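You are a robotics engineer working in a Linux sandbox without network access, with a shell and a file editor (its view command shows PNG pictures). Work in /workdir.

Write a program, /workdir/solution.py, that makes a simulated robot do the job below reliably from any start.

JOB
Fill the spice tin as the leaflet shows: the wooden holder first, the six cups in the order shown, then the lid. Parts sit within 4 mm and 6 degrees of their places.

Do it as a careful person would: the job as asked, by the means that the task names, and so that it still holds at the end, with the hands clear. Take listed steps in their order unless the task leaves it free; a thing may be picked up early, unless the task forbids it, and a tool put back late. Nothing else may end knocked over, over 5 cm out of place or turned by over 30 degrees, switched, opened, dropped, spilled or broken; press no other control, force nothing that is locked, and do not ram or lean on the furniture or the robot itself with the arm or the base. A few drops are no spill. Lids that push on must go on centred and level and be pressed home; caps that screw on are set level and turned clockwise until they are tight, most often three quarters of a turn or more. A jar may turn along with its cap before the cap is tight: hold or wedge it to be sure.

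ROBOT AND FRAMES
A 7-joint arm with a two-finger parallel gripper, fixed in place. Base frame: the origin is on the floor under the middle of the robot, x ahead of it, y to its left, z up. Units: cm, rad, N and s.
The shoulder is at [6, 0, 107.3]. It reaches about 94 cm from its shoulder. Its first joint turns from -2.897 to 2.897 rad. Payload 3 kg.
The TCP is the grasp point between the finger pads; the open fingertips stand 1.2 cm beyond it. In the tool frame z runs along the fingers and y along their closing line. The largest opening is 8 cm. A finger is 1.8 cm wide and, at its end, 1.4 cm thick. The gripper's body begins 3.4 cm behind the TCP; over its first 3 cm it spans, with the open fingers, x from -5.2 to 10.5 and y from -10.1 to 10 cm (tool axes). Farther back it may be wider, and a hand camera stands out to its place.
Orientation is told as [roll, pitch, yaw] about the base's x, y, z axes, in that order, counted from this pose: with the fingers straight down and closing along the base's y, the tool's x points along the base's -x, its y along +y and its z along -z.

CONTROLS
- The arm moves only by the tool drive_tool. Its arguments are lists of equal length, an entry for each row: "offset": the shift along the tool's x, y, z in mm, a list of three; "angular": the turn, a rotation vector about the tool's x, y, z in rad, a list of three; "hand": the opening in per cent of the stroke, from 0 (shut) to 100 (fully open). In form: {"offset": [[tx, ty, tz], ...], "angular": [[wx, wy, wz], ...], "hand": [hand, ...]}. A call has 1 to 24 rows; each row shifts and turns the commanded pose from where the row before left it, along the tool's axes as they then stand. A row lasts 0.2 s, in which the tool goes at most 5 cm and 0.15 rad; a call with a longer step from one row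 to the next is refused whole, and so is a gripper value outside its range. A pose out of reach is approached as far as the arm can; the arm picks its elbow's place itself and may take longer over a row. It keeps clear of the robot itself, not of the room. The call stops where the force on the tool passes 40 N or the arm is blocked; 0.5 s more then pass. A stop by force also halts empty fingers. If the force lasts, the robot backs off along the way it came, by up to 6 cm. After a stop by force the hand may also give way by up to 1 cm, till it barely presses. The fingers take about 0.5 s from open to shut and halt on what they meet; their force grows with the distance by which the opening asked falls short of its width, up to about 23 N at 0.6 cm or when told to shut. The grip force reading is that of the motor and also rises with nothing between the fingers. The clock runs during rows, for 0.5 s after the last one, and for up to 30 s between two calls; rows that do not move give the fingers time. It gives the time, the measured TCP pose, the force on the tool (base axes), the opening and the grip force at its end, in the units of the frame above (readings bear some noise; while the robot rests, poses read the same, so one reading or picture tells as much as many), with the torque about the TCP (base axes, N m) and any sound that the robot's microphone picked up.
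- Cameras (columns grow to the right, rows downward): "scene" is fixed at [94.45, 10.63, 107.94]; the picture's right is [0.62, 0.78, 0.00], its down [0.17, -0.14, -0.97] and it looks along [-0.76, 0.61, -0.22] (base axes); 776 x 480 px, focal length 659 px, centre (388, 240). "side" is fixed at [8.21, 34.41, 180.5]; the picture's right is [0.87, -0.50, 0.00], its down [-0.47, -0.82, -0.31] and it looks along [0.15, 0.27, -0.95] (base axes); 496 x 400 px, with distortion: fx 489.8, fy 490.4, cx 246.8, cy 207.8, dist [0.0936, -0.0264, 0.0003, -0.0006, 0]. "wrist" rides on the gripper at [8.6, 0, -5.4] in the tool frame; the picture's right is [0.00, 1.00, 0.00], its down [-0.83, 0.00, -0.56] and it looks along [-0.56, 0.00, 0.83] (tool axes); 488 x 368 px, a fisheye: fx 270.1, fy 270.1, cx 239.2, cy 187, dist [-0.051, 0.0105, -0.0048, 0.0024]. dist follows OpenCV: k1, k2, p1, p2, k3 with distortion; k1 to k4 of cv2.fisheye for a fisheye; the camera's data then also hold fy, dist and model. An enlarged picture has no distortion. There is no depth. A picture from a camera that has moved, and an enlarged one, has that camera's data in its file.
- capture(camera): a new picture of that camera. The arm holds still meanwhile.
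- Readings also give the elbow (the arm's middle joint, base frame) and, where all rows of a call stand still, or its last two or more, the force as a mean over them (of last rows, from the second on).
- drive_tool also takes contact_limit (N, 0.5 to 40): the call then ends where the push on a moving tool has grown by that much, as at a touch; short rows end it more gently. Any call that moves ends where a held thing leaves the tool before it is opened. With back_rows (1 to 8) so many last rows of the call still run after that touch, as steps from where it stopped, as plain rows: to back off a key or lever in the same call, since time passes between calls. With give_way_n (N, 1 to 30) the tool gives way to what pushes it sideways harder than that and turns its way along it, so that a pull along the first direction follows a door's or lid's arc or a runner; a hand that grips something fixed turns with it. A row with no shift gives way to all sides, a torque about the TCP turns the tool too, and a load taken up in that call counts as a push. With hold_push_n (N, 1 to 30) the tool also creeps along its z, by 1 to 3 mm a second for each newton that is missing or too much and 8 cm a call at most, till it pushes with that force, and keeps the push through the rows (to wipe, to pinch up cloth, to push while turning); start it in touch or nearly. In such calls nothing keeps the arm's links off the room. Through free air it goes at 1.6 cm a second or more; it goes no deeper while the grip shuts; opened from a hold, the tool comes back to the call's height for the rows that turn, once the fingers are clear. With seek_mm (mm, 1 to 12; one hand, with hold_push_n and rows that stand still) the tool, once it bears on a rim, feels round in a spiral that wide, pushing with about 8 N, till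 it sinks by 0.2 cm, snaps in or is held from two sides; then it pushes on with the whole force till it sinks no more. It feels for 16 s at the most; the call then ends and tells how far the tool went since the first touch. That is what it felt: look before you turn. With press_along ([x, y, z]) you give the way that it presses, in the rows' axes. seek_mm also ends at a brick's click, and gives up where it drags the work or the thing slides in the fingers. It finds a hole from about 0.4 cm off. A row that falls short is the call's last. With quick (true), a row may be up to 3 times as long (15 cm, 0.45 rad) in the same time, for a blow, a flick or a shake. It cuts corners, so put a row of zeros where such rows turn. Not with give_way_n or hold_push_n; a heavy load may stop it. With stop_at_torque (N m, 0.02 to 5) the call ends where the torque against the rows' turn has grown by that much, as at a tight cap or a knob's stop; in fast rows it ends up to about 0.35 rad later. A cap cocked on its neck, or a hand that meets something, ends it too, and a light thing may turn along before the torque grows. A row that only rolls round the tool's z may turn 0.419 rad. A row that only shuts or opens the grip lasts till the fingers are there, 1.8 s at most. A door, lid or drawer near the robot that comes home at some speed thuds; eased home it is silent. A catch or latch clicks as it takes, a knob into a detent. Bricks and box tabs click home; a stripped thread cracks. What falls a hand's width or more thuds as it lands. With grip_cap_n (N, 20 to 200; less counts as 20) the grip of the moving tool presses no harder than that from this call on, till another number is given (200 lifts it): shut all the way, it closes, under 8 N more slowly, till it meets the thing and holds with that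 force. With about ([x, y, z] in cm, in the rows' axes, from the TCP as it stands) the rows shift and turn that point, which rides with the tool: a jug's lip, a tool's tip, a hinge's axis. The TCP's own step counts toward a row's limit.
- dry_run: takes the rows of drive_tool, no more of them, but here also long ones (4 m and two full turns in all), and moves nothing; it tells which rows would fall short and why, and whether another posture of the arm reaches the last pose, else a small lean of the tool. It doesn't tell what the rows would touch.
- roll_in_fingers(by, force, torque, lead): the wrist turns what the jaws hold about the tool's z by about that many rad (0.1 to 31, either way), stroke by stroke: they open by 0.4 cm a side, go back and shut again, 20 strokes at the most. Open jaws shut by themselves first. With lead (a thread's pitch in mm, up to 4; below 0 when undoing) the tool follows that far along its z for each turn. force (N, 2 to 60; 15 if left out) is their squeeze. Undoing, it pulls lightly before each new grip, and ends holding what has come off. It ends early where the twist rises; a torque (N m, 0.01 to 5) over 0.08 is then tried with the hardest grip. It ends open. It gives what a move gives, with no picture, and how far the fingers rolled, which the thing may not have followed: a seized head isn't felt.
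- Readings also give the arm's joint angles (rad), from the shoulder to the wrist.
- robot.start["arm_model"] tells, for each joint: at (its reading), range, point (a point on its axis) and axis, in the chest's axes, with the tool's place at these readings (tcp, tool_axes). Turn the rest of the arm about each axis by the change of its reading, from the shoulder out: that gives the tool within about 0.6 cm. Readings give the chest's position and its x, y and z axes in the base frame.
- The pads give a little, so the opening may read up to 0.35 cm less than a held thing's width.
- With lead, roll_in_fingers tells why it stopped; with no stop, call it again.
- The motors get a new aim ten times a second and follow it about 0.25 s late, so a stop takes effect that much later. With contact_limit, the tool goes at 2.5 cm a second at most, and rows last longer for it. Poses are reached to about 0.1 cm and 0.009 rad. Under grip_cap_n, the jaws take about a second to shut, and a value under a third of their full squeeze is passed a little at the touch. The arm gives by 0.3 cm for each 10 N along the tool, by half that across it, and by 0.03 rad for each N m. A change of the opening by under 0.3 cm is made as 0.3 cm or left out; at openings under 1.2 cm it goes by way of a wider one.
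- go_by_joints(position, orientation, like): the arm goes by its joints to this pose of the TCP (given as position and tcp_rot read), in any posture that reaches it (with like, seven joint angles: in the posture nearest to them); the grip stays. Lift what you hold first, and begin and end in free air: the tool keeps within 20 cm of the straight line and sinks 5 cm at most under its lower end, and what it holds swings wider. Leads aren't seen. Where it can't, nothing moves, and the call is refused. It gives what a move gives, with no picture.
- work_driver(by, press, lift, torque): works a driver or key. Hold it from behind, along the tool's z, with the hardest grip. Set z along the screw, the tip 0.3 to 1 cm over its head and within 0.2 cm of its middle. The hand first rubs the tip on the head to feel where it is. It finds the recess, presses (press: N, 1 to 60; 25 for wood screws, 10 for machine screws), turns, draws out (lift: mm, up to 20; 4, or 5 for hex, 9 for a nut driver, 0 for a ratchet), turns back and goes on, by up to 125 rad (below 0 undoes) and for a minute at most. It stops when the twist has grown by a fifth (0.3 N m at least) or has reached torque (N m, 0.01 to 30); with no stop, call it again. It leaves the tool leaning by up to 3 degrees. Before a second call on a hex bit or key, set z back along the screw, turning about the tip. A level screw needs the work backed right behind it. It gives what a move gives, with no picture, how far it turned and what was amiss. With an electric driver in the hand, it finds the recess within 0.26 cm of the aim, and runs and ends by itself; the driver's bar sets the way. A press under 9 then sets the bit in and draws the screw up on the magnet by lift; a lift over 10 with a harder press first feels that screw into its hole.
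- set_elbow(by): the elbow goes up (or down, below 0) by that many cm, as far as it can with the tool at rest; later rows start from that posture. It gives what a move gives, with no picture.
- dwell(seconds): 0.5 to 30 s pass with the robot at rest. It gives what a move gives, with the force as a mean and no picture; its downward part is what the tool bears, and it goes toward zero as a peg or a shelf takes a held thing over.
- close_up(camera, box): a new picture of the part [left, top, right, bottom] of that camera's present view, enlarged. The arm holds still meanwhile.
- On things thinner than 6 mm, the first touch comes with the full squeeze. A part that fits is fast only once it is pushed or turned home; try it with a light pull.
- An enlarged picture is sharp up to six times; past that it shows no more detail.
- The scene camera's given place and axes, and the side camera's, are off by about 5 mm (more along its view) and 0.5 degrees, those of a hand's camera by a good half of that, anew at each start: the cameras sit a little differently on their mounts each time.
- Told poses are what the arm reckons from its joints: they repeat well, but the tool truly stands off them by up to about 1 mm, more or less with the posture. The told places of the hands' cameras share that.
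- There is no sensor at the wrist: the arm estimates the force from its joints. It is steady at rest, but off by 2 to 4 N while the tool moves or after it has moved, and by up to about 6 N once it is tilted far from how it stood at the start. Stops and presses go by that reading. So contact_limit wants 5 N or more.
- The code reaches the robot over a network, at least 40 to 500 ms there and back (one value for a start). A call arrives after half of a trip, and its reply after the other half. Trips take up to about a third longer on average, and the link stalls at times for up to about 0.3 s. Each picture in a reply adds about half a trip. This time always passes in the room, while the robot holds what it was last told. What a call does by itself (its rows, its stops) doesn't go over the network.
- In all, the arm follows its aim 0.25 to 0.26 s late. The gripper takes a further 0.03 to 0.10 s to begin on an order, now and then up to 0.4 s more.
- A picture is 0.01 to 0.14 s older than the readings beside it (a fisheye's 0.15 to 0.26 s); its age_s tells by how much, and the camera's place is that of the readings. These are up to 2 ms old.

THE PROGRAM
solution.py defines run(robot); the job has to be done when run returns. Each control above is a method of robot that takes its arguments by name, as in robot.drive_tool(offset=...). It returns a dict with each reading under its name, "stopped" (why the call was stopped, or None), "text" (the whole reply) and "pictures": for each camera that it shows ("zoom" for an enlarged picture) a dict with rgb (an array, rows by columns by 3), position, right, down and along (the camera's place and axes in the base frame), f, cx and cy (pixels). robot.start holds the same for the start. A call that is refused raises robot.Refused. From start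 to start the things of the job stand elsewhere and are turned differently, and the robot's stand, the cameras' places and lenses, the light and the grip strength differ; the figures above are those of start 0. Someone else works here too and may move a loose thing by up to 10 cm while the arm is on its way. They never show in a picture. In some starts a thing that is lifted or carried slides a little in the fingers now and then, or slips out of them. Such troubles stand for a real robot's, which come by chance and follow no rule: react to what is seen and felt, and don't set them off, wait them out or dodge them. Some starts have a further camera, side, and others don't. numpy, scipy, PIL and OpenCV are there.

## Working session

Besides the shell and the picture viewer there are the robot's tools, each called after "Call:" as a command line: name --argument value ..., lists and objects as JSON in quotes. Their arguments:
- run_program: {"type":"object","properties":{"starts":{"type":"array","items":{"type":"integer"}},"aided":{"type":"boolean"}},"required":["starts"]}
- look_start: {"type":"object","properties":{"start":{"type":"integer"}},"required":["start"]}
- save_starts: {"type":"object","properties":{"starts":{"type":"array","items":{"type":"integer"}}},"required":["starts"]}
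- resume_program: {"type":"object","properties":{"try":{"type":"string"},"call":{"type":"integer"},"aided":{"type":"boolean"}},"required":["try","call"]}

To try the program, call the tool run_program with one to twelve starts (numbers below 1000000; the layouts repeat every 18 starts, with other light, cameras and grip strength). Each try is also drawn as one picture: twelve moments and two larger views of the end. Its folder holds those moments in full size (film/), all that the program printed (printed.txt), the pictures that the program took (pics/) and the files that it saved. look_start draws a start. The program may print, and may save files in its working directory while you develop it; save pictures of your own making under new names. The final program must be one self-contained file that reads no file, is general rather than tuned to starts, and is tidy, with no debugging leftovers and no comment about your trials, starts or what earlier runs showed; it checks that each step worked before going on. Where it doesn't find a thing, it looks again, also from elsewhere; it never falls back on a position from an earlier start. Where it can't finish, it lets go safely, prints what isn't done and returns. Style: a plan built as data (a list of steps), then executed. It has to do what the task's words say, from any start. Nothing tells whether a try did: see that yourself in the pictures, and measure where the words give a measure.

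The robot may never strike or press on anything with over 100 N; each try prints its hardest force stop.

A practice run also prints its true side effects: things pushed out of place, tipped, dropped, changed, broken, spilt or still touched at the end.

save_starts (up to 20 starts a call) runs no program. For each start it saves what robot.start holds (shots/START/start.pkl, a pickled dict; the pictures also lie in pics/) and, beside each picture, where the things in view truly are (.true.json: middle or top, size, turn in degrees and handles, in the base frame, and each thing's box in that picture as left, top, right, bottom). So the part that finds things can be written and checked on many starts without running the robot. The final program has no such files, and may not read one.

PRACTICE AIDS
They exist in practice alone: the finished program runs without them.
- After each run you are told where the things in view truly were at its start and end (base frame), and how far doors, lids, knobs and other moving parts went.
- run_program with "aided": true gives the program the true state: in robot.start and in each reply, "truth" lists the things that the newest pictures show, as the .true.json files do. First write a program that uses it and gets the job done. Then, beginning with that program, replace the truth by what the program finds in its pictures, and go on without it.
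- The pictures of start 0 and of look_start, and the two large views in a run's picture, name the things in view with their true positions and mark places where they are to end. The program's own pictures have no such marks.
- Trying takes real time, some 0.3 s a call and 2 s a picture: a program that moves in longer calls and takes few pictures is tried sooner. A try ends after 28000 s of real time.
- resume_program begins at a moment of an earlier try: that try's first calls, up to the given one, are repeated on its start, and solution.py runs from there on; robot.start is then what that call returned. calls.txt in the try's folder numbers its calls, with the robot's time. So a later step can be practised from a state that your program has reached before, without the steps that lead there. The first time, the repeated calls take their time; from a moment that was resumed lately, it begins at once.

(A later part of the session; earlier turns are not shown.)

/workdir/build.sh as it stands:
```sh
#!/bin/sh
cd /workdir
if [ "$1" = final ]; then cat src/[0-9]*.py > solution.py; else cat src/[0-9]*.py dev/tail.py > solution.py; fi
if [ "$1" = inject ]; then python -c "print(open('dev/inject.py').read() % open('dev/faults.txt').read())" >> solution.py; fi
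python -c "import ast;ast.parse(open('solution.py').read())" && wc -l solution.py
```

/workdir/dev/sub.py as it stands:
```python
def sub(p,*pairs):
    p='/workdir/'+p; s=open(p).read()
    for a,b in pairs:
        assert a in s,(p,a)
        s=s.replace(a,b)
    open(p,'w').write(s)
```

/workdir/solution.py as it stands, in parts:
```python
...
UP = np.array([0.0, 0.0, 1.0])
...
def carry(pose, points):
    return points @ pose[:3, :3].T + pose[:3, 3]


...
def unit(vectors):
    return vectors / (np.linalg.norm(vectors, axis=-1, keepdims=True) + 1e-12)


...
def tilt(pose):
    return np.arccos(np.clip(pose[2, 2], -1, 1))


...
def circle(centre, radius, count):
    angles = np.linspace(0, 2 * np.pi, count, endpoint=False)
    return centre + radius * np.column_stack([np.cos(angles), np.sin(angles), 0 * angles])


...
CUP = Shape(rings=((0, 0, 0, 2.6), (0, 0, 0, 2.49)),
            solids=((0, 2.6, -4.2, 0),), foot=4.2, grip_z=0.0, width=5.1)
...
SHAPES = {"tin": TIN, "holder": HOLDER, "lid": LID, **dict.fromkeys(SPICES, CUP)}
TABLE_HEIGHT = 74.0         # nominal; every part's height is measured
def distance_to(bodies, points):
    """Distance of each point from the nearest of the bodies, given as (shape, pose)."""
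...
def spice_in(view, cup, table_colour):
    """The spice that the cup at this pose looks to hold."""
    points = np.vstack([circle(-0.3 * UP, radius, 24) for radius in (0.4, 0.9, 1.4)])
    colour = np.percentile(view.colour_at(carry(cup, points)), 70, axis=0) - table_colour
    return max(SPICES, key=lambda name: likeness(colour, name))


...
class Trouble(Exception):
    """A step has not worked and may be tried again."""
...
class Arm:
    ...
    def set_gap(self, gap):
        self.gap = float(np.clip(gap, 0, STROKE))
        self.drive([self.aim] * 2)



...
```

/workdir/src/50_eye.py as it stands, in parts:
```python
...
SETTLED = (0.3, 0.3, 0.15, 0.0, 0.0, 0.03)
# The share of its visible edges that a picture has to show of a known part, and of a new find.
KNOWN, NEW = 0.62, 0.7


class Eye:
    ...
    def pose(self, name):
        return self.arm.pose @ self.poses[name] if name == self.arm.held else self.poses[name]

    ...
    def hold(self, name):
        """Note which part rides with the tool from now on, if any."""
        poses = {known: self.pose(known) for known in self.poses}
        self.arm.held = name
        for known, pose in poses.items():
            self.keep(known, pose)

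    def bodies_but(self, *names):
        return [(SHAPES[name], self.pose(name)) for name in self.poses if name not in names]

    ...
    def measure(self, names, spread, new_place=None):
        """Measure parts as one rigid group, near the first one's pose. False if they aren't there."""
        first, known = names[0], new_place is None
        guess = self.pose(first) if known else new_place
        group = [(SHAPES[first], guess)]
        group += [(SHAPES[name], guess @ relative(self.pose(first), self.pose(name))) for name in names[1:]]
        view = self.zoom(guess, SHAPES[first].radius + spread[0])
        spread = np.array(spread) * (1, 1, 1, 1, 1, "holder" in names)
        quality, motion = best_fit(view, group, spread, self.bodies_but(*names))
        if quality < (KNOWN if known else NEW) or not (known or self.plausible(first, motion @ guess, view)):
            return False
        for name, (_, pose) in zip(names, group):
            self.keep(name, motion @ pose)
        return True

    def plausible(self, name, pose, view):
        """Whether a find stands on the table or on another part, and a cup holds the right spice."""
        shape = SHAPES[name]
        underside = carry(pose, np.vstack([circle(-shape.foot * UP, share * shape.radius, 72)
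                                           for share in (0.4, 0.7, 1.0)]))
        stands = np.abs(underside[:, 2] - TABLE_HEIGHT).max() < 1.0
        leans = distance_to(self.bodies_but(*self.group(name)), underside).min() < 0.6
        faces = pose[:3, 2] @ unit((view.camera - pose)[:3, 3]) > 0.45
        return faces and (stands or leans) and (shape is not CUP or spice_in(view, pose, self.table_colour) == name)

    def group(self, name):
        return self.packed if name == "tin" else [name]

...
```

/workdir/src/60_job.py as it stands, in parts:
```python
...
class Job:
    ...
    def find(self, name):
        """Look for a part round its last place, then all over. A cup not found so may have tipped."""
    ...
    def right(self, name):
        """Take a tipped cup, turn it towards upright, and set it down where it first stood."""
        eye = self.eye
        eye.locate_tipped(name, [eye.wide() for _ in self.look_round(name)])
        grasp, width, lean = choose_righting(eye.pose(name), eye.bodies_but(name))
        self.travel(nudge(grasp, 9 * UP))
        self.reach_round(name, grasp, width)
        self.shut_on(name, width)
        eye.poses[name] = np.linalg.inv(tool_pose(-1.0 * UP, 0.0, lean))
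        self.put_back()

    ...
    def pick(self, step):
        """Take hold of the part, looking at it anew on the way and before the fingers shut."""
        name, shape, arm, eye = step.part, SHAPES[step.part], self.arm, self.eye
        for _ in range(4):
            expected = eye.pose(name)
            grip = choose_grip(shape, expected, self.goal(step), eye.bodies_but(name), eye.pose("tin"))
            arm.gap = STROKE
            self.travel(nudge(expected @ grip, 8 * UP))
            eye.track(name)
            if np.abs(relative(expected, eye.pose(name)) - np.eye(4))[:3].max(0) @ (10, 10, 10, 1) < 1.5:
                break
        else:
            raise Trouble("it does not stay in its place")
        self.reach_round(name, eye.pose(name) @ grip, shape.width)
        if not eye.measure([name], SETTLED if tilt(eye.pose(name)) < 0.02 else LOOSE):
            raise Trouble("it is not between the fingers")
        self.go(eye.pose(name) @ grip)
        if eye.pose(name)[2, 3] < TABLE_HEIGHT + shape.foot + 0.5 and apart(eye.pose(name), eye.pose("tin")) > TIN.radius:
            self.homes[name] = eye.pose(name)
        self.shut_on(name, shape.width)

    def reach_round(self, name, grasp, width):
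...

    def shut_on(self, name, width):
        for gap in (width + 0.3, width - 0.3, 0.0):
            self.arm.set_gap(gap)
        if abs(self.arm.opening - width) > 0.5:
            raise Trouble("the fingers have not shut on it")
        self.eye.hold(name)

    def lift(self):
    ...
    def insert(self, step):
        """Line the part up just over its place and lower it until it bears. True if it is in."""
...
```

Call:
run_program --starts '[67,68,69,70,71,72,73,74]' --aided true

```text
start 67: the program ran to its end; ended at 1880 s after 910 calls; force stops 0; side effects: none; picture: runs/030_start67/film.png
truly, at the start (base frame, cm): spice tin middle [54.2, 28.4, 76.6], turned -131.0 degrees; wooden cup holder middle [37.8, 44.6, 76.1], turned 48.0 degrees; turmeric cup middle [53.3, -0.8, 76.1], turned -59.0 degrees; chilli cup middle [21.5, 40.3, 76.1], turned -140.0 degrees; fennel cup middle [63.6, 0.0, 76.1], turned 142.0 degrees; cumin cup middle [35.2, 13.3, 76.1], turned -66.0 degrees; mustard cup middle [45.4, 10.2, 76.1], turned 143.0 degrees; salt cup middle [27.0, 30.2, 76.1], turned 29.0 degrees; spice tin lid middle [75.1, 13.4, 75.6], turned 113.0 degrees; leaflet middle [73.8, 50.1, 87.3], turned -46.0 degrees
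truly, at the end (base frame, cm): spice tin middle [54.2, 28.4, 76.6], turned -131.0 degrees; wooden cup holder middle [54.3, 28.4, 76.5], turned 11.0 degrees; turmeric cup middle [58.3, 23.7, 76.5], turned -119.0 degrees; chilli cup middle [60.4, 29.5, 76.5], turned 165.0 degrees; fennel cup middle [56.3, 34.3, 76.5], turned -105.0 degrees; cumin cup middle [50.3, 33.2, 76.5], turned 76.0 degrees; mustard cup middle [45.4, 10.2, 76.1], turned 143.0 degrees; salt cup middle [31.6, 26.2, 76.1], turned 153.0 degrees; spice tin lid middle [75.1, 13.4, 75.6], turned 113.0 degrees
holder: it slipped out of the fingers
cumin: injected drop
fennel: injected drop
salt: injected drop
salt: the salt is not where it was
salt: the salt is not where it was
salt: the salt is not where it was
salt: it is out of reach
salt: it is out of reach
salt: it is out of reach
salt: it is out of reach
Stopped: the salt is not in its place after 8 attempts. Not done: salt, mustard, lid

start 68: the program ran to its end; ended at 1349 s after 740 calls; force stops 0; side effects: none; picture: runs/030_start68/film.png
truly, at the start (base frame, cm): spice tin middle [29.9, 65.5, 76.6], turned -174.0 degrees; wooden cup holder middle [4.6, 65.5, 76.1], turned -170.0 degrees; turmeric cup middle [47.0, 47.6, 76.1], turned -168.0 degrees; chilli cup middle [-0.4, 45.6, 76.1], turned -154.0 degrees; fennel cup middle [32.7, 40.0, 76.1], turned -81.0 degrees; cumin cup middle [45.2, 38.9, 76.1], turned 5.0 degrees; mustard cup middle [32.7, 48.9, 76.1], turned 30.0 degrees; salt cup middle [18.0, 45.5, 76.1], turned -139.0 degrees; spice tin lid middle [56.6, 64.4, 75.6], turned -83.0 degrees
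truly, at the end (base frame, cm): spice tin middle [29.9, 65.5, 76.6], turned -174.0 degrees; wooden cup holder middle [29.9, 65.6, 76.5], turned 170.0 degrees; turmeric cup middle [36.0, 64.4, 76.5], turned 116.0 degrees; chilli cup middle [33.9, 70.3, 76.5], turned 159.0 degrees; fennel cup middle [27.7, 71.4, 76.5], turned -26.0 degrees; cumin cup middle [23.8, 66.6, 76.5], turned 122.0 degrees; mustard cup middle [25.9, 60.8, 76.5], turned 95.0 degrees; salt cup middle [31.9, 59.7, 76.5], turned -100.0 degrees; spice tin lid middle [29.8, 65.6, 80.2], turned -58.0 degrees
chilli: it is not between the fingers
turmeric: injected drop
turmeric: it had tipped over
turmeric: it had tipped over
salt: injected drop
mustard: injected drop
mustard: it had tipped over
mustard: it had tipped over
The tin is filled and its lid is on.

start 69: the program ran to its end; ended at 799 s after 430 calls; force stops 0; side effects: none; picture: runs/030_start69/film.png
truly, at the start (base frame, cm): spice tin middle [18.6, 69.6, 76.6], turned -179.0 degrees; wooden cup holder middle [-7.6, 70.1, 76.1], turned 1.0 degrees; turmeric cup middle [38.7, 49.8, 76.1], turned 44.0 degrees; chilli cup middle [-11.1, 52.7, 76.1], turned 180.0 degrees; fennel cup middle [48.1, 52.1, 76.1], turned -155.0 degrees; cumin cup middle [12.0, 49.4, 76.1], turned -59.0 degrees; mustard cup middle [22.0, 51.2, 76.1], turned -169.0 degrees; salt cup middle [1.6, 47.7, 76.1], turned -88.0 degrees; spice tin lid middle [42.8, 69.8, 75.6], turned 177.0 degrees
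truly, at the end (base frame, cm): spice tin middle [18.6, 69.6, 76.6], turned -179.0 degrees; wooden cup holder middle [18.6, 69.7, 76.5], turned -1.0 degrees; turmeric cup middle [24.9, 69.6, 76.5], turned -143.0 degrees; chilli cup middle [21.8, 75.0, 76.5], turned 115.0 degrees; fennel cup middle [15.7, 75.2, 76.5], turned -85.0 degrees; cumin cup middle [12.4, 69.8, 76.5], turned 30.0 degrees; mustard cup middle [15.4, 64.4, 76.5], turned -5.0 degrees; salt cup middle [21.6, 64.3, 76.5], turned -44.0 degrees; spice tin lid middle [18.6, 69.8, 80.2], turned -159.0 degrees
chilli: injected drop
chilli: it had tipped over
turmeric: injected drop
salt: injected drop
The tin is filled and its lid is on.

start 70: the program ran to its end; ended at 678 s after 388 calls; force stops 0; side effects: none; picture: runs/030_start70/film.png
truly, at the start (base frame, cm): spice tin middle [8.9, 73.3, 76.6], turned -179.0 degrees; wooden cup holder middle [-16.8, 73.6, 76.1], turned 138.0 degrees; turmeric cup middle [20.4, 55.7, 76.1], turned 50.0 degrees; chilli cup middle [-14.1, 53.3, 76.1], turned 59.0 degrees; fennel cup middle [30.0, 52.0, 76.1], turned -132.0 degrees; cumin cup middle [-5.7, 53.3, 76.1], turned 76.0 degrees; mustard cup middle [2.6, 55.1, 76.1], turned 161.0 degrees; salt cup middle [-23.9, 52.6, 76.1], turned -108.0 degrees; spice tin lid middle [33.4, 71.5, 75.6], turned -179.0 degrees
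truly, at the end (base frame, cm): spice tin middle [8.9, 73.3, 76.6], turned -179.0 degrees; wooden cup holder middle [8.9, 73.4, 76.5], turned 127.0 degrees; turmeric cup middle [22.9, 55.2, 76.6], turned 74.0 degrees; chilli cup middle [11.2, 79.0, 76.5], turned 63.0 degrees; fennel cup middle [29.8, 52.0, 76.1], turned -132.0 degrees; cumin cup middle [-5.7, 53.3, 76.1], turned 76.0 degrees; mustard cup middle [2.6, 55.1, 76.1], turned 161.0 degrees; salt cup middle [-23.9, 52.6, 76.1], turned -108.0 degrees; spice tin lid middle [33.4, 71.5, 75.6], turned -179.0 degrees
chilli: the arm was stopped (stopped in row 13: the force on the tool changed by as much as was asked; the commanded pose now lies on the row's line, as far along as the tool got)
chilli: injected drop
turmeric: injected drop
turmeric: it had tipped over
turmeric: it slipped out of the fingers
turmeric: the turmeric is not where it was
turmeric: the turmeric is not where it was
turmeric: the turmeric is not where it was
turmeric: the turmeric is not where it was
turmeric: the turmeric is not where it was
Stopped: the turmeric is not in its place after 8 attempts. Not done: turmeric, cumin, fennel, salt, mustard, lid

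start 71: the program ran to its end; ended at 1019 s after 551 calls; force stops 0; side effects: none; picture: runs/030_start71/film.png
truly, at the start (base frame, cm): spice tin middle [15.4, 69.8, 76.6], turned 176.0 degrees; wooden cup holder middle [-8.6, 68.3, 76.1], turned -173.0 degrees; turmeric cup middle [26.3, 53.6, 76.1], turned 23.0 degrees; chilli cup middle [-16.4, 48.5, 76.1], turned 135.0 degrees; fennel cup middle [45.8, 53.5, 76.1], turned 22.0 degrees; cumin cup middle [9.8, 52.6, 76.1], turned -179.0 degrees; mustard cup middle [18.4, 52.3, 76.1], turned 179.0 degrees; salt cup middle [-7.1, 51.7, 76.1], turned 101.0 degrees; spice tin lid middle [40.2, 73.8, 75.6], turned -179.0 degrees
truly, at the end (base frame, cm): spice tin middle [15.4, 69.8, 76.6], turned 176.0 degrees; wooden cup holder middle [15.4, 70.0, 76.5], turned -178.0 degrees; turmeric cup middle [21.5, 70.3, 76.5], turned -56.0 degrees; chilli cup middle [18.3, 75.5, 76.5], turned 92.0 degrees; fennel cup middle [12.1, 75.2, 76.5], turned 89.0 degrees; cumin cup middle [9.2, 69.7, 76.5], turned -165.0 degrees; mustard cup middle [18.4, 52.3, 76.1], turned 179.0 degrees; salt cup middle [1.1, 53.5, 76.1], turned 169.0 degrees; spice tin lid middle [40.2, 73.8, 75.6], turned -179.0 degrees
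cumin: injected drop
salt: injected drop
salt: the salt is not where it was
salt: it is not between the fingers
salt: the salt is not where it was
salt: the salt is not where it was
salt: the salt is not where it was
salt: it is not between the fingers
salt: it is not between the fingers
Stopped: the salt is not in its place after 8 attempts. Not done: salt, mustard, lid

start 72: the program ran to its end; ended at 2654 s after 1214 calls; force stops 1, the hardest at 40 N; side effects: none; picture: runs/030_start72/film.png
truly, at the start (base frame, cm): spice tin middle [20.7, 72.6, 76.6], turned 180.0 degrees; wooden cup holder middle [-6.2, 70.4, 76.1], turned -167.0 degrees; turmeric cup middle [26.2, 54.2, 76.1], turned -119.0 degrees; chilli cup middle [-4.5, 50.6, 76.1], turned -162.0 degrees; fennel cup middle [49.0, 56.6, 76.1], turned -144.0 degrees; cumin cup middle [-12.6, 52.3, 76.1], turned -83.0 degrees; mustard cup middle [38.7, 59.1, 76.1], turned -15.0 degrees; salt cup middle [12.6, 57.4, 76.1], turned 114.0 degrees; spice tin lid middle [44.4, 77.1, 75.6], turned 82.0 degrees
truly, at the end (base frame, cm): spice tin middle [20.7, 72.6, 76.6], turned 180.0 degrees; wooden cup holder middle [20.7, 72.7, 76.5], turned 178.0 degrees; turmeric cup middle [26.9, 72.5, 76.5], turned 159.0 degrees; chilli cup middle [24.0, 78.0, 76.5], turned 151.0 degrees; fennel cup middle [17.7, 78.2, 76.5], turned 129.0 degrees; cumin cup middle [14.4, 73.0, 76.5], turned -20.0 degrees; mustard cup middle [38.7, 59.1, 76.1], turned -15.0 degrees; salt cup middle [15.1, 54.9, 76.6], turned 164.0 degrees; spice tin lid middle [44.4, 77.1, 75.6], turned 82.0 degrees
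fennel: injected drop
fennel: it had tipped over
fennel: the fingers have not shut on it
fennel: it is not between the fingers
salt: injected drop
salt: the salt is not where it was
salt: the salt cannot be found
salt: the salt cannot be found
salt: the salt is not where it was
salt: the salt cannot be found
salt: the salt is not where it was
salt: the salt cannot be found
Stopped: the salt is not in its place after 8 attempts. Not done: salt, mustard, lid

start 73: the program ran to its end; ended at 900 s after 488 calls; force stops 0; side effects: none; picture: runs/030_start73/film.png
truly, at the start (base frame, cm): spice tin middle [14.7, 70.1, 76.6], turned -168.0 degrees; wooden cup holder middle [-9.6, 70.4, 76.1], turned -6.0 degrees; turmeric cup middle [30.4, 48.2, 76.1], turned 114.0 degrees; chilli cup middle [-14.9, 53.1, 76.1], turned -159.0 degrees; fennel cup middle [8.4, 45.1, 76.1], turned 169.0 degrees; cumin cup middle [-12.0, 44.4, 76.1], turned 90.0 degrees; mustard cup middle [19.5, 49.3, 76.1], turned -81.0 degrees; salt cup middle [-2.0, 45.4, 76.1], turned -89.0 degrees; spice tin lid middle [40.8, 68.8, 75.6], turned -11.0 degrees
truly, at the end (base frame, cm): spice tin middle [14.7, 70.1, 76.6], turned -168.0 degrees; wooden cup holder middle [14.7, 70.2, 76.5], turned 3.0 degrees; turmeric cup middle [20.9, 70.5, 76.5], turned 42.0 degrees; chilli cup middle [17.6, 75.7, 76.5], turned 159.0 degrees; fennel cup middle [11.4, 75.5, 76.5], turned -78.0 degrees; cumin cup middle [8.5, 69.9, 76.5], turned -130.0 degrees; mustard cup middle [11.9, 64.7, 76.5], turned 86.0 degrees; salt cup middle [18.0, 65.0, 76.5], turned -60.0 degrees; spice tin lid middle [14.7, 70.0, 80.2], turned 12.0 degrees
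cumin: injected drop
fennel: injected drop
fennel: it had tipped over
fennel: it had tipped over
salt: injected drop
The tin is filled and its lid is on.

start 74: the program ran to its end; ended at 1437 s after 695 calls; force stops 0; side effects: none; picture: runs/030_start74/film.png
truly, at the start (base frame, cm): spice tin middle [25.0, 74.7, 76.6], turned -177.0 degrees; wooden cup holder middle [-1.0, 67.9, 76.1], turned -169.0 degrees; turmeric cup middle [38.9, 55.4, 76.1], turned 172.0 degrees; chilli cup middle [-8.7, 51.7, 76.1], turned -57.0 degrees; fennel cup middle [47.9, 56.1, 76.1], turned 96.0 degrees; cumin cup middle [18.1, 55.8, 76.1], turned 124.0 degrees; mustard cup middle [29.4, 54.8, 76.1], turned 8.0 degrees; salt cup middle [9.4, 51.2, 76.1], turned 163.0 degrees; spice tin lid middle [50.8, 72.2, 75.6], turned -180.0 degrees
truly, at the end (base frame, cm): spice tin middle [25.0, 74.7, 76.6], turned -177.0 degrees; wooden cup holder middle [25.1, 74.8, 76.5], turned 176.0 degrees; turmeric cup middle [31.3, 74.4, 76.5], turned -136.0 degrees; chilli cup middle [28.6, 80.0, 76.5], turned -101.0 degrees; fennel cup middle [22.3, 80.5, 76.5], turned 157.0 degrees; cumin cup middle [18.9, 75.2, 76.5], turned 169.0 degrees; mustard cup middle [21.6, 69.6, 76.5], turned 179.0 degrees; salt cup middle [27.8, 69.3, 76.5], turned -161.0 degrees; spice tin lid middle [25.0, 74.8, 80.2], turned -159.0 degrees
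turmeric: injected drop
turmeric: it had tipped over
cumin: injected drop
cumin: it had tipped over
cumin: the fingers have not shut on it
salt: injected drop
The tin is filled and its lid is on.
```

```bash
cd /workdir && f(){ echo == $1; awk "/DROP $2/,0" runs/030_start$1/dev.txt | grep -E "^#[0-9]+ \S* ${2:0:4} OK|TIPPED|TROUBLE|passed" | sed -E 's/ d \[[^]]*\]//; s/yaw \S+ //; s/inhand.*//' | cut -c1-170 | head -$3; }; f 67 salt 14; f 70 turmeric 16; f 71 salt 12; f 72 salt 18; f 72 fennel 12; f 74 cumin 12; grep -n -i 'stopped in row' runs/030_start72/dev.txt | grep -v 'changed by as' | cut -c1-250; grep -B6 -A8 'TROUBLE the arm was' runs/030_start70/dev.txt | cut -c1-200
```

```text
== 67
TROUBLE injected drop
#138 find salt OK q [0.72, 0.73, 0.57, 0.73] at [31.32 25.88 77.3 ] tilt [ 0.1 -0.1] f1149 TRUE err [-0.28 -0.32 -0.9 ] tilt 180
TROUBLE the salt is not where it was
#179 find salt OK q [0.72, 0.42, 0.52, 0.72] at [32.04 25.82 77.23] tilt [0. 0.] f1793 TRUE err [ 0.44 -0.38 -0.97] tilt 180
TROUBLE the salt is not where it was
#213 find salt OK q [0.49, 0.33, 0.18, 0.73] at [31.26 25.97 77.25] tilt [ 0.  -0.1] f1325 TRUE err [-0.34 -0.23 -0.95] tilt 180
TROUBLE the salt is not where it was
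#246 survey salt OK q [0.72, 0.26, 0.24, 0.72] at [ 98.59 -46.29  78.64] tilt [ 0. -0.] f1820 TRUE err [ 66.99 -72.49   0.44] tilt 180
#342 find/survey salt OK q [0.7, 0.29, 0.19, 0.72] at [ 98.02 -45.95  79.05] tilt [-0. -0.] f1820 TRUE err [ 66.42 -72.15   0.85] tilt 180
TROUBLE it is out of reach
#438 find/survey salt OK q [0.76, 0.25, 0.22, 0.75] at [ 97.99 -46.02  79.  ] tilt [-0. -0.] f1820 TRUE err [ 66.39 -72.22   0.8 ] tilt 180
TROUBLE it is out of reach
#534 find/survey salt OK q [0.76, 0.29, 0.23, 0.73] at [ 97.96 -45.98  79.09] tilt [-0.  0.] f1820 TRUE err [ 66.36 -72.18   0.89] tilt 180
TROUBLE it is out of reach
== 70
TROUBLE injected drop
TIPPED score 0.67 [25.68 61.1  76.1 ]
TIPPED turmeric [25.68 61.1  76.1 ] tilt 180 TRUE ([25.7, 61.1, 76.1], 180)
TROUBLE it had tipped over
TIPPED score 0.68 [22.35 55.46 76.6 ]
TIPPED turmeric [22.35 55.46 76.6 ] tilt 90 TRUE ([22.3, 55.5, 76.6], 90)
TROUBLE it slipped out of the fingers
#104 find turm OK q [0.87, 0.24, 0.24, 0.87] at [24.69 54.66 76.74] tilt [-28.2   5.7] f1536 TRUE err [ 1.79 -0.54 -0.66] tilt 90
TROUBLE the turmeric is not where it was
#132 find turm OK q [0.89, 0.24, 0.22, 0.89] at [24.69 54.66 76.71] tilt [-24.7   3.6] f1568 TRUE err [ 1.79 -0.54 -0.69] tilt 90
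TROUBLE the turmeric is not where it was
#142 find turm OK q [0.77, 0.31, 0.3, 0.88] at [24.7  54.68 76.75] tilt [-24.9   3.5] f1536 TRUE err [ 1.8  -0.52 -0.65] tilt 90
TROUBLE the turmeric is not where it was
#151 find turm OK q [0.88, 0.26, 0.21, 0.88] at [24.69 54.72 76.71] tilt [-24.6   3.6] f1568 TRUE err [ 1.79 -0.48 -0.69] tilt 90
TROUBLE the turmeric is not where it was
#160 find turm OK q [0.88, 0.24, 0.15, 0.89] at [24.65 54.65 76.71] tilt [-24.8   3.6] f1570 TRUE err [ 1.75 -0.55 -0.69] tilt 90
== 71
TROUBLE injected drop
#132 find salt OK q [0.7, 0.49, 0.54, 0.73] at [ 0.67 53.43 77.27] tilt [ 0. -0.] f848 TRUE err [-0.43 -0.07 -0.93] tilt 180
TROUBLE the salt is not where it was
#150 find salt OK q [0.68, 0.67, 0.52, 0.71] at [ 0.61 53.46 77.22] tilt [-0.  0.] f1548 TRUE err [-0.49 -0.04 -0.98] tilt 180
#151 pick salt OK q [0.62, 0.22, 0.1, 0.63] at [ 1.17 53.85 77.61] tilt [-0.  0.] f1052 TRUE err [ 0.07  0.35 -0.59] tilt 180 
TROUBLE it is not between the fingers
#180 find salt OK q [0.7, 0.71, 0.55, 0.72] at [ 1.21 52.99 77.22] tilt [-0.1 -0.2] f1505 TRUE err [ 0.11 -0.51 -0.98] tilt 180
TROUBLE the salt is not where it was
#240 find salt OK q [0.74, 0.74, 0.55, 0.72] at [ 1.2  53.03 77.21] tilt [-0.1 -0.2] f1464 TRUE err [ 0.1  -0.47 -0.99] tilt 180
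TROUBLE the salt is not where it was
#270 find salt OK q [0.72, 0.71, 0.56, 0.71] at [ 1.21 53.03 77.24] tilt [-0.1 -0.1] f1482 TRUE err [ 0.11 -0.47 -0.96] tilt 180
TROUBLE the salt is not where it was
== 72
TROUBLE injected drop
#203 find/survey salt OK q [0.67, 0.26, 0.25, 0.7] at [60.93 55.62 78.8 ] tilt [0. 0.] f1820 TRUE err [45.83  0.72  1.7 ] tilt 90
TROUBLE the salt is not where it was
TIPPED score 0.33 [65.65 57.24 76.1 ]
TROUBLE the salt cannot be found
TIPPED score 0.35 [65.65 57.29 76.1 ]
TROUBLE the salt cannot be found
#514 find/survey salt OK q [0.68, 0.28, 0.23, 0.72] at [60.91 55.59 78.85] tilt [0. 0.] f1820 TRUE err [45.81  0.69  1.75] tilt 90
TROUBLE the salt is not where it was
TIPPED score 0.35 [65.65 57.3  76.1 ]
TROUBLE the salt cannot be found
#691 find/survey salt OK q [0.67, 0.27, 0.24, 0.73] at [60.91 55.73 78.85] tilt [0. 0.] f1820 TRUE err [45.81  0.83  1.75] tilt 90
TROUBLE the salt is not where it was
TIPPED score 0.33 [65.63 57.25 76.1 ]
TROUBLE the salt cannot be found
== 72
TROUBLE injected drop
TIPPED score 0.55 [41.38 70.27 76.65]
TIPPED fennel [41.38 70.27 76.65] tilt 180 TRUE ([41.2, 70.3, 77.0], 180)
TROUBLE it had tipped over
TIPPED score 0.54 [50.49 56.91 76.6 ]
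TIPPED fennel [50.49 56.91 76.6 ] tilt 90 TRUE ([50.4, 56.9, 76.6], 90)
TROUBLE the fingers have not shut on it
#107 find fenn OK q [1.0] at [51.16 57.18 78.18] tilt [0. 0.] f1473 TRUE err [ 0.06 -0.12 -0.02] tilt 0
#108 pick fenn OK q [1.0] at [51.18 57.24 78.19] tilt [0. 0.] f961 TRUE err [ 0.08 -0.06 -0.01] tilt 0 
TROUBLE it is not between the fingers
#112 survey fenn OK q [1.0] at [43.51 54.78 78.03] tilt [ 0. -0.] f1820 TRUE err [ 0.01  0.08 -0.17] tilt 0
#119 find fenn OK q [1.0] at [43.55 54.7  78.23] tilt [ 0. -0.] f1510 TRUE err [ 0.05 -0.    0.03] tilt 0
== 74
TROUBLE injected drop
TIPPED score 0.62 [12.09 55.9  76.12]
TIPPED cumin [12.09 55.9  76.12] tilt 180 TRUE ([12.1, 55.8, 76.1], 180)
TROUBLE it had tipped over
TIPPED score 0.57 [19.24 55.49 76.6 ]
TIPPED cumin [19.24 55.49 76.6 ] tilt 90 TRUE ([19.3, 55.5, 76.6], 90)
TROUBLE the fingers have not shut on it
#278 find cumi OK q [1.0] at [18.75 55.51 78.28] tilt [-0. -0.] f1505 TRUE err [0.05 0.01 0.08] tilt 0
#279 pick cumi OK q [1.0] at [18.66 55.52 78.21] tilt [-0. -0.] f1043 TRUE err [-0.04  0.02  0.01] tilt 0 
#280 pick cumi OK q [0.97] at [18.65 55.52 78.21] tilt [-0. -0.] f702 TRUE err [-0.05  0.02  0.01] tilt 0 
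#281 lift cumi OK q [0.94] at [18.59 55.46 85.11] tilt [-0.2 -0.1] f609 TRUE err [-0.11 -0.04  0.01] tilt 0 
#282 bring cumi OK q [0.91] at [18.94 75.26 85.14] tilt [ 0.1 -0.1] f604 TRUE err [-0.06 -0.04  0.04] tilt 0 
118:     mv pick t250 n2  to [-12.59  52.36  78.22] tw 0.00 lean 0.00 err [-0.    0.02  0.02] 0.004 F [-0.8 -0.9  0.7] op 5.03 j3 0.09 j7 0.07  stopped in row 2: the force on the tool passed its limit at  
#25 check hold OK q [0.98] at [ 8.84 73.32 76.05] d [ 0.02 -0.01  0.1 ] tilt [-0.1  0.1] yaw -0.1 f372 TRUE err [-0.06  0.02  0.05] tilt 0
#26 check tin OK q [0.91] at [ 8.87 73.33 79.12] d [-0.01  0.02  0.07] tilt [-0.  0.] yaw 0.0 f275 TRUE err [-0.03  0.03  0.02] tilt 0
     mv pick t93 n16  to [-14.43  53.15  85.83] tw -0.02 lean 0.05 err [-0.02  0.05  0.17] 0.004 F [1.1 2.7 1.5] op 7.98 j3 0.13 j7 0.08   
#27 pick chil OK q [1.0] at [-14.12  53.3   78.23] d [0.29 0.2  0.57] tilt [-0.  0.] yaw -0.0 f1055 TRUE err [-0.02  0.    0.03] tilt 0 inhand [ 0.33 -0.36  7.59]
     mv pick t95 n3  to [-14.17  53.31  82.34] tw -0.02 lean 0.05 err [-0.05  0.01  0.11] 0.004 F [ 2.2 -0.3  1.6] op 7.29 j3 0.12 j7 0.09   
     mv pick t98 n17 {'contact_limit': 7} to [-14.13  53.38  79.41] tw -0.01 lean 0.05 err [-0.01  0.08  1.18] 0.003 F [ 0.5 -0.3  2.7] op 7.29 j3 0.09 j7 0.09  stopped in row 13: the force on the too
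TROUBLE the arm was stopped (stopped in row 13: the force on the tool changed by as much as was asked; the commanded pose now lies on the row's line, as far along as the tool got)
     mv free_hand t100 n10  to [-14.14  53.34  88.49] tw -0.01 lean 0.05 err [-0.01 -0.04 -0.01] 0.002 F [ 2.   0.3 -0.9] op 7.29 j3 0.13 j7 0.06   
     mv free_hand t102 n2  to [-14.14  53.34  88.49] tw -0.01 lean 0.05 err [-0.01 -0.03 -0.01] 0.002 F [ 2.   0.4 -0.9] op 7.98 j3 0.13 j7 0.06   
     mv find t103 n2  to [-14.14  53.34  88.49] tw -0.01 lean 0.05 err [-0.01 -0.03 -0.01] 0.001 F [ 2.   0.5 -0.9] op 7.98 j3 0.13 j7 0.06   
     mv find t106 n15  to [ 8.87 73.3  93.94] tw -0.00 lean -0.10 err [ 0.   -0.03 -0.06] 0.002 F [1.8 0.4 1.4] op 7.98 j3 -0.01 j7 -0.00   
#28 find WIDE
#29 find tin+hold OK q [0.99] at [ 8.86 73.31 79.08] d [-0.01  0.19 -0.02] tilt [-0.  0.] yaw -0.0 f410 TRUE err [-0.04  0.01 -0.02] tilt 0
#30  tin OK q [1.0] at [ 8.88 73.3  79.06] d [ 0.02 -0.01 -0.02] tilt [-0.  0.] yaw -0.0 f454 TRUE err [-0.02  0.   -0.04] tilt 0
     mv find t108 n2  to [ 8.85 73.29 93.95] tw 0.00 lean -0.10 err [-0.02 -0.03 -0.04] 0.002 F [1.7 0.3 1.5] op 7.98 j3 -0.01 j7 -0.00   
```

```bash
cd /workdir && for p in "72 50.49" "74 19.24" "70 22.35"; do set -- $p; grep -A9 "TIPPED [a-z]* \[$2" runs/030_start$1/dev.txt | sed -E 's/err \[[^]]*\]//' | cut -c1-190 | tail -9; echo; done; sed -n 112,121p runs/030_start72/dev.txt | cut -c1-330; grep -A22 'TROUBLE the arm was' runs/030_start70/dev.txt | grep 'chil' | cut -c1-200 | head -3
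cat > dev/q1.py <<'E'
import glob,re,collections,numpy as np
R=collections.defaultdict(list)
for f in glob.glob('/workdir/runs/0[123]*/dev.txt'):
    for l in open(f):
        m=re.match(r'#\d+ (\S*(?:survey|find)) (\w+)\S* OK q \[(.*?)\].*TRUE err \[(.*?)\] tilt (\d+)',l)
        if m:
            q=max(map(float,m[3].split(','))); e=np.array(m[4].split(),float); n=m[2] if m[2] in('tin','hold','lid') else 'cup'
            R[n,np.abs(e).max()<0.8 and int(m[5])<60].append(q)
for k,v in sorted(R.items()): print(k,len(v),np.sort(v)[:14] if k[1] else np.sort(v)[-14:])
E
python dev/q1.py
```

```text
     mv find/right t633 n14  to [50.56 56.93 86.98] tw 1.13 lean -0.00  0.005 F [ 0.1 -0.1  1.1] op 8.0 j3 -0.03 j7 -1.14   
     mv find/right t635 n3  to [50.54 56.92 82.02] tw 1.13 lean -0.00  0.005 F [-0.1  0.1  0.4] op 6.59 j3 -0.02 j7 -1.14   
     mv find/right t639 n17 {'contact_limit': 7} to [50.51 56.94 77.94] tw 1.13 lean -0.00  0.004 F [-0.9 -0.2  1.5] op 6.59 j3 -0.01 j7 -1.13   
     mv find/right t640 n2  to [50.51 56.94 77.95] tw 1.13 lean 0.01  0.006 F [-0.8 -0.7 -0.1] op 4.49 j3 -0.01 j7 -1.14   
     mv find/right t642 n2  to [50.51 56.93 77.94] tw 1.13 lean 0.01  0.005 F [-0.8 -0.6 -0.1] op 3.9 j3 -0.01 j7 -1.14   
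     mv find/right t644 n2  to [50.51 56.93 77.92] tw 1.13 lean 0.01  0.005 F [-0.8 -0.7 -0.2] op 3.08 j3 -0.01 j7 -1.14   
TROUBLE the fingers have not shut on it
     mv free_hand t645 n2  to [50.51 56.94 77.93] tw 1.13 lean 0.01  0.004 F [-0.5 -0.6 -0.2] op 3.71 j3 -0.01 j7 -1.14   
     mv free_hand t648 n11  to [50.57 56.89 88.51] tw 1.13 lean 0.01  0.003 F [-0.6 -0.5  0. ] op 3.71 j3 -0.03 j7 -1.15   

     mv find/right t1056 n32  to [19.28 55.49 87.03] tw 3.14 lean 0.00  0.005 F [-0.1 -1.6 -0.2] op 7.98 j3 0.14 j7 -3.08   
     mv find/right t1057 n3  to [19.27 55.49 82.03] tw 3.13 lean 0.00  0.004 F [ 0.   0.2 -0.2] op 6.58 j3 0.13 j7 -3.05   
     mv find/right t1061 n17 {'contact_limit': 7} to [19.27 55.54 78.01] tw 3.13 lean 0.00  0.004 F [ 0.8 -1.5 -0.3] op 6.58 j3 0.12 j7 -3.03   
     mv find/right t1063 n2  to [19.27 55.54 78.02] tw 3.13 lean 0.00  0.003 F [ 0.9 -1.5 -0.1] op 4.49 j3 0.12 j7 -3.03   
     mv find/right t1064 n2  to [19.27 55.54 78.02] tw 3.13 lean 0.00  0.003 F [ 1.  -1.6 -0.2] op 3.89 j3 0.12 j7 -3.03   
     mv find/right t1066 n2  to [19.27 55.53 77.99] tw 3.13 lean 0.00  0.003 F [ 0.9 -1.6 -0.1] op 3.08 j3 0.12 j7 -3.03   
TROUBLE the fingers have not shut on it
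     mv free_hand t1067 n2  to [19.27 55.54 78.  ] tw 3.13 lean 0.00  0.002 F [ 1.  -1.6 -0.2] op 3.69 j3 0.12 j7 -3.03   
     mv free_hand t1070 n10  to [19.26 55.41 88.45] tw 3.13 lean 0.00  0.002 F [ 1.5 -1.5 -1.6] op 3.67 j3 0.16 j7 -3.08   

     mv find/right t457 n20  to [22.59 55.36 86.12] tw 1.61 lean 0.45  0.004 F [ 0.6 -1.7  0.7] op 7.98 j3 0.11 j7 -2.14   
     mv find/right t459 n3  to [22.65 55.41 81.17] tw 1.61 lean 0.45  0.004 F [ 0.4 -0.3  1.2] op 7.5 j3 0.13 j7 -2.18   
     mv find/right t462 n17 {'contact_limit': 7} to [22.62 55.37 77.14] tw 1.61 lean 0.45  0.004 F [2.  1.4 1.7] op 7.5 j3 0.13 j7 -2.23   
     mv find/right t464 n2  to [22.57 55.46 77.16] tw 1.61 lean 0.45  0.004 F [1.2 1.1 1.1] op 5.38 j3 0.13 j7 -2.23   
     mv find/right t465 n2  to [22.57 55.44 77.16] tw 1.61 lean 0.45  0.004 F [ 0.5 -0.6  0.6] op 5.13 j3 0.13 j7 -2.23   
     mv find/right t466 n2  to [22.57 55.44 77.16] tw 1.61 lean 0.45  0.004 F [ 0.3 -0.3  0.7] op 5.13 j3 0.13 j7 -2.23   
     mv find/right/put_back t469 n25  to [22.64 55.37 82.67] tw 1.61 lean 0.45  1.851 F [ 1.   1.2 -1.1] op 0.0 j3 0.99 j7 -1.50  stopped in row 4: the held thing left the tool; the commande
TROUBLE it slipped out of the fingers
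     mv free_hand t471 n7  to [22.62 55.35 88.5 ] tw 1.61 lean 0.45  0.001 F [ 0.7 -0.4 -1.3] op 0.0 j3 1.11 j7 -1.50   

#49 pick cumi OK q [1.0] at [-12.58  52.34  78.24] d [-0.03  0.41 -0.2 ] tilt [0. 0.] yaw -0.0 f1029 TRUE err [0.02 0.04 0.04] tilt 0 inhand [-0.36 -0.11  8.28]
     mv pick t240 n3  to [-12.66  52.33  82.21] tw 0.00 lean 0.00 err [-0.08 -0.01 -0.03] 0.005 F [-0.4 -1.   0.2] op 7.49 j3 0.12 j7 0.07   
     mv pick t245 n17 {'contact_limit': 7} to [-12.61  52.35  78.19] tw 0.00 lean 0.00 err [-0.03  0.01 -0.05] 0.005 F [-0.2 -0.4  0.6] op 7.49 j3 0.09 j7 0.07   
#50 pick cumi OK q [0.98] at [-12.58  52.34  78.21] d [-0.   -0.   -0.03] tilt [0. 0.] yaw 0.0 f707 TRUE err [0.02 0.04 0.01] tilt 0 inhand [ 0.02 -0.02 -0.02]
     mv pick t247 n2  to [-12.61  52.36  78.19] tw 0.00 lean 0.00 err [-0.03  0.02 -0.02] 0.005 F [-0.2 -0.4  0.7] op 7.49 j3 0.09 j7 0.07   
     mv pick t249 n2  to [-12.61  52.36  78.19] tw 0.00 lean 0.00 err [-0.02  0.02 -0.01] 0.004 F [-0.2 -0.4  0.6] op 5.38 j3 0.09 j7 0.07   
     mv pick t250 n2  to [-12.59  52.36  78.22] tw 0.00 lean 0.00 err [-0.    0.02  0.02] 0.004 F [-0.8 -0.9  0.7] op 5.03 j3 0.09 j7 0.07  stopped in row 2: the force on the tool passed its limit at  
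     mv pick t251 n2  to [-12.59  52.36  78.22] tw 0.00 lean 0.00 err [0. 0. 0.] 0.000 F [-0.8 -0.8  0.7] op 5.03 j3 0.09 j7 0.07   
     mv lift t253 n6  to [-12.59  52.35  85.13] tw 0.00 lean 0.00 err [ 0.   -0.01  0.02] 0.000 F [-0.3 -0.6  0.1] op 5.03 j3 0.13 j7 0.06   
#51 lift cumi OK q [0.88, 0.88, 0.88, 0.89] at [-12.54  52.33  85.14] d [0.04 0.   0.02] tilt [0.1 0.1] yaw -0.0 f616 TRUE err [0.06 0.03 0.04] tilt 0 inhand [ 0.04 -0.04 -0.01]
#32 find chil OK q [1.0] at [-11.45  57.79  78.19] d [-0.03  0.13 -0.01] tilt [-0.  0.] yaw -0.0 f1670 TRUE err [-0.05 -0.01 -0.01] tilt 0
#33 pick chil OK q [1.0] at [-11.48  57.81  78.23] d [-0.03  0.02  0.04] tilt [-0.  0.] yaw 0.0 f1048 TRUE err [-0.08  0.01  0.03] tilt 0 inhand [0.4  0.02 7.92]
#34 pick chil OK q [1.0] at [-11.49  57.83  78.21] d [-0.01  0.03 -0.02] tilt [-0.  0.] yaw 0.0 f763 TRUE err [-0.09  0.03  0.01] tilt 0 inhand [0.01 0.01 0.07]
('cup', np.False_) 41 [0.89 0.89 0.89 0.9  0.91 0.91 0.92 0.96 0.97 1.   1.   1.   1.   1.  ]
('cup', True) 408 [0.81 0.81 0.84 0.84 0.84 0.85 0.85 0.85 0.85 0.86 0.86 0.86 0.87 0.88]
('hold', np.False_) 4 [0.98 0.99 0.99 1.  ]
('hold', True) 55 [0.98 0.98 0.98 0.98 0.98 0.99 0.99 0.99 0.99 0.99 0.99 0.99 0.99 0.99]
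('lid', np.False_) 3 [0.8  0.88 0.89]
('lid', True) 65 [0.72 0.73 0.74 0.74 0.76 0.77 0.78 0.78 0.78 0.81 0.81 0.81 0.81 0.82]
('tin', np.False_) 4 [0.89 0.91 0.92 1.  ]
('tin', True) 311 [0.73 0.84 0.85 0.85 0.86 0.86 0.87 0.87 0.87 0.87 0.87 0.88 0.89 0.9 ]
```

```bash
cd /workdir && cat >> dev/q1.py <<'E'
for f in sorted(glob.glob('/workdir/runs/0[123]*/dev.txt')):
    for l in open(f):
        m=re.match(r'(#\d+) (\S*(?:survey|find)) (\w+)\S* OK q \[(.*?)\] at (\[.*?\]).*TRUE err \[(.*?)\] tilt (\d+)',l)
        if m:
            q=max(map(float,m[4].split(','))); e=np.array(m[6].split(),float)
            if not(np.abs(e).max()<0.8 and int(m[7])<60) and q>0.78 and int(m[7])<60: print(f[14:-8],m[1],m[2],m[3],q,m[5],e,m[7])
E
python dev/q1.py | tail -n +9
```

```text
010_start10 #1 survey tin 0.91 [20.66 60.23 79.91] [-0.34 -0.17  0.81] 0
010_start10 #2 survey hold 0.99 [-5.68 59.15 76.64] [-0.28 -0.45  1.04] 0
010_start10 #4 survey chil 1.0 [ 4.07 42.68 79.08] [-0.33 -0.42  0.88] 0
010_start10 #5 survey turm 1.0 [23.55 43.19 79.03] [-0.25 -0.31  0.83] 0
010_start10 #6 survey cumi 1.0 [13.64 42.55 79.06] [-0.26 -0.35  0.86] 0
010_start10 #8 survey salt 1.0 [ 4.54 35.14 79.09] [-0.26 -0.36  0.89] 0
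011_start36 #138 find lid 0.8 [36.75 73.42 77.44] [-0.25  0.02  3.19] 18
011_start39 #26 find hold 0.98 [-3.44 73.38 79.04] [0.16 0.08 3.94] 22
012_start42 #112 find lid 0.88 [31.65 67.03 77.38] [-0.15  0.03  3.33] 16
012_start49 #4 survey hold 1.0 [37.76 44.52 74.76] [-0.04 -0.08 -0.84] 0
012_start49 #15 survey tin 0.89 [54.24 28.63 78.14] [ 0.04  0.23 -0.96] 0
027_start57 #1 survey tin 0.92 [11.73 74.84 78.78] [ 0.43  0.84 -0.32] 0
028_start63 #349 find must 0.96 [23.76 49.02 78.49] [-0.24 -1.58  0.49] 48
030_start68 #2 survey hold 0.99 [ 4.19 65.15 76.44] [-0.41 -0.35  0.84] 0
030_start70 #1 survey tin 1.0 [ 8.54 73.5  78.17] [-0.36  0.2  -0.93] 0
030_start70 #3 survey lid 0.89 [33.16 71.66 74.02] [-0.24  0.16 -0.83] 0
030_start71 #100 find cumi 0.97 [ 7.75 57.29 78.35] [-0.75 -1.51  0.95] 54
```

```bash
cd /workdir && python - <<'E'
import sys,re; sys.path.insert(0,'dev')
from sub import sub
sub('src/50_eye.py',('''of a known part, and of a new find.
KNOWN, NEW = 0.62, 0.7
''','''of a known part, and of a new find.
KNOWN, NEW, NEW_CUP = 0.62, 0.7, 0.79
'''),
('''        if quality < (KNOWN if known else NEW) or not (known or self.plausible(first, motion @ guess, view)):
            return False
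''','''        if not (quality >= KNOWN if known else self.plausible(first, motion @ guess, view, quality)):
            return False
'''))
s=open('src/50_eye.py').read(); a=s.index('    def plausible'); b=s.index('    def group')
s=s[:a]+'''    def plausible(self, name, pose, view, quality):
        """Whether a find is clearly seen, rests on something and, if a cup, holds the right spice."""
        shape = SHAPES[name]
        underside = carry(pose, np.vstack([circle(-shape.foot * UP, share * shape.radius, 72)
                                           for share in (0.4, 0.7, 1.0)]))
        heights = underside[:, 2] - TABLE_HEIGHT
        stands = heights.max() < 1.4 and tilt(pose) < 0.1
        leans = distance_to(self.bodies_but(*self.group(name)), underside).min() < 0.6
        faces = pose[:3, 2] @ unit((view.camera - pose)[:3, 3]) > 0.45
        if not (faces and heights.min() > -1.4 and (stands or leans)):
            return False
        if shape is CUP:
            return quality >= NEW_CUP and spice_in(view, pose, self.table_colour) == name
        return quality >= NEW

'''+s[b:]
open('src/50_eye.py','w').write(s)
sub('src/60_job.py',('''        for gap in (width + 0.3, width - 0.3, 0.0):
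            self.arm.set_gap(gap)
        if abs(self.arm.opening - width) > 0.5:
            raise Trouble("the fingers have not shut on it")
        self.eye.hold(name)
''','''        for gap in (width + 0.3, width - 0.3, 0.0):
            self.arm.set_gap(gap)
'''),('def shut_on(self, name, width):','def shut_on(self, width):'),
('''        self.shut_on(name, shape.width)
''','''        self.shut_on(shape.width)
        if abs(arm.opening - shape.width) > 0.5:
            raise Trouble("the fingers have not shut on it")
        eye.hold(name)
'''),('''        self.shut_on(name, width)
''','''        self.shut_on(width)
        eye.hold(name)
'''))
E
./build.sh && cat dev/drop2.py >> solution.py
```

```text
1304 solution.py
```

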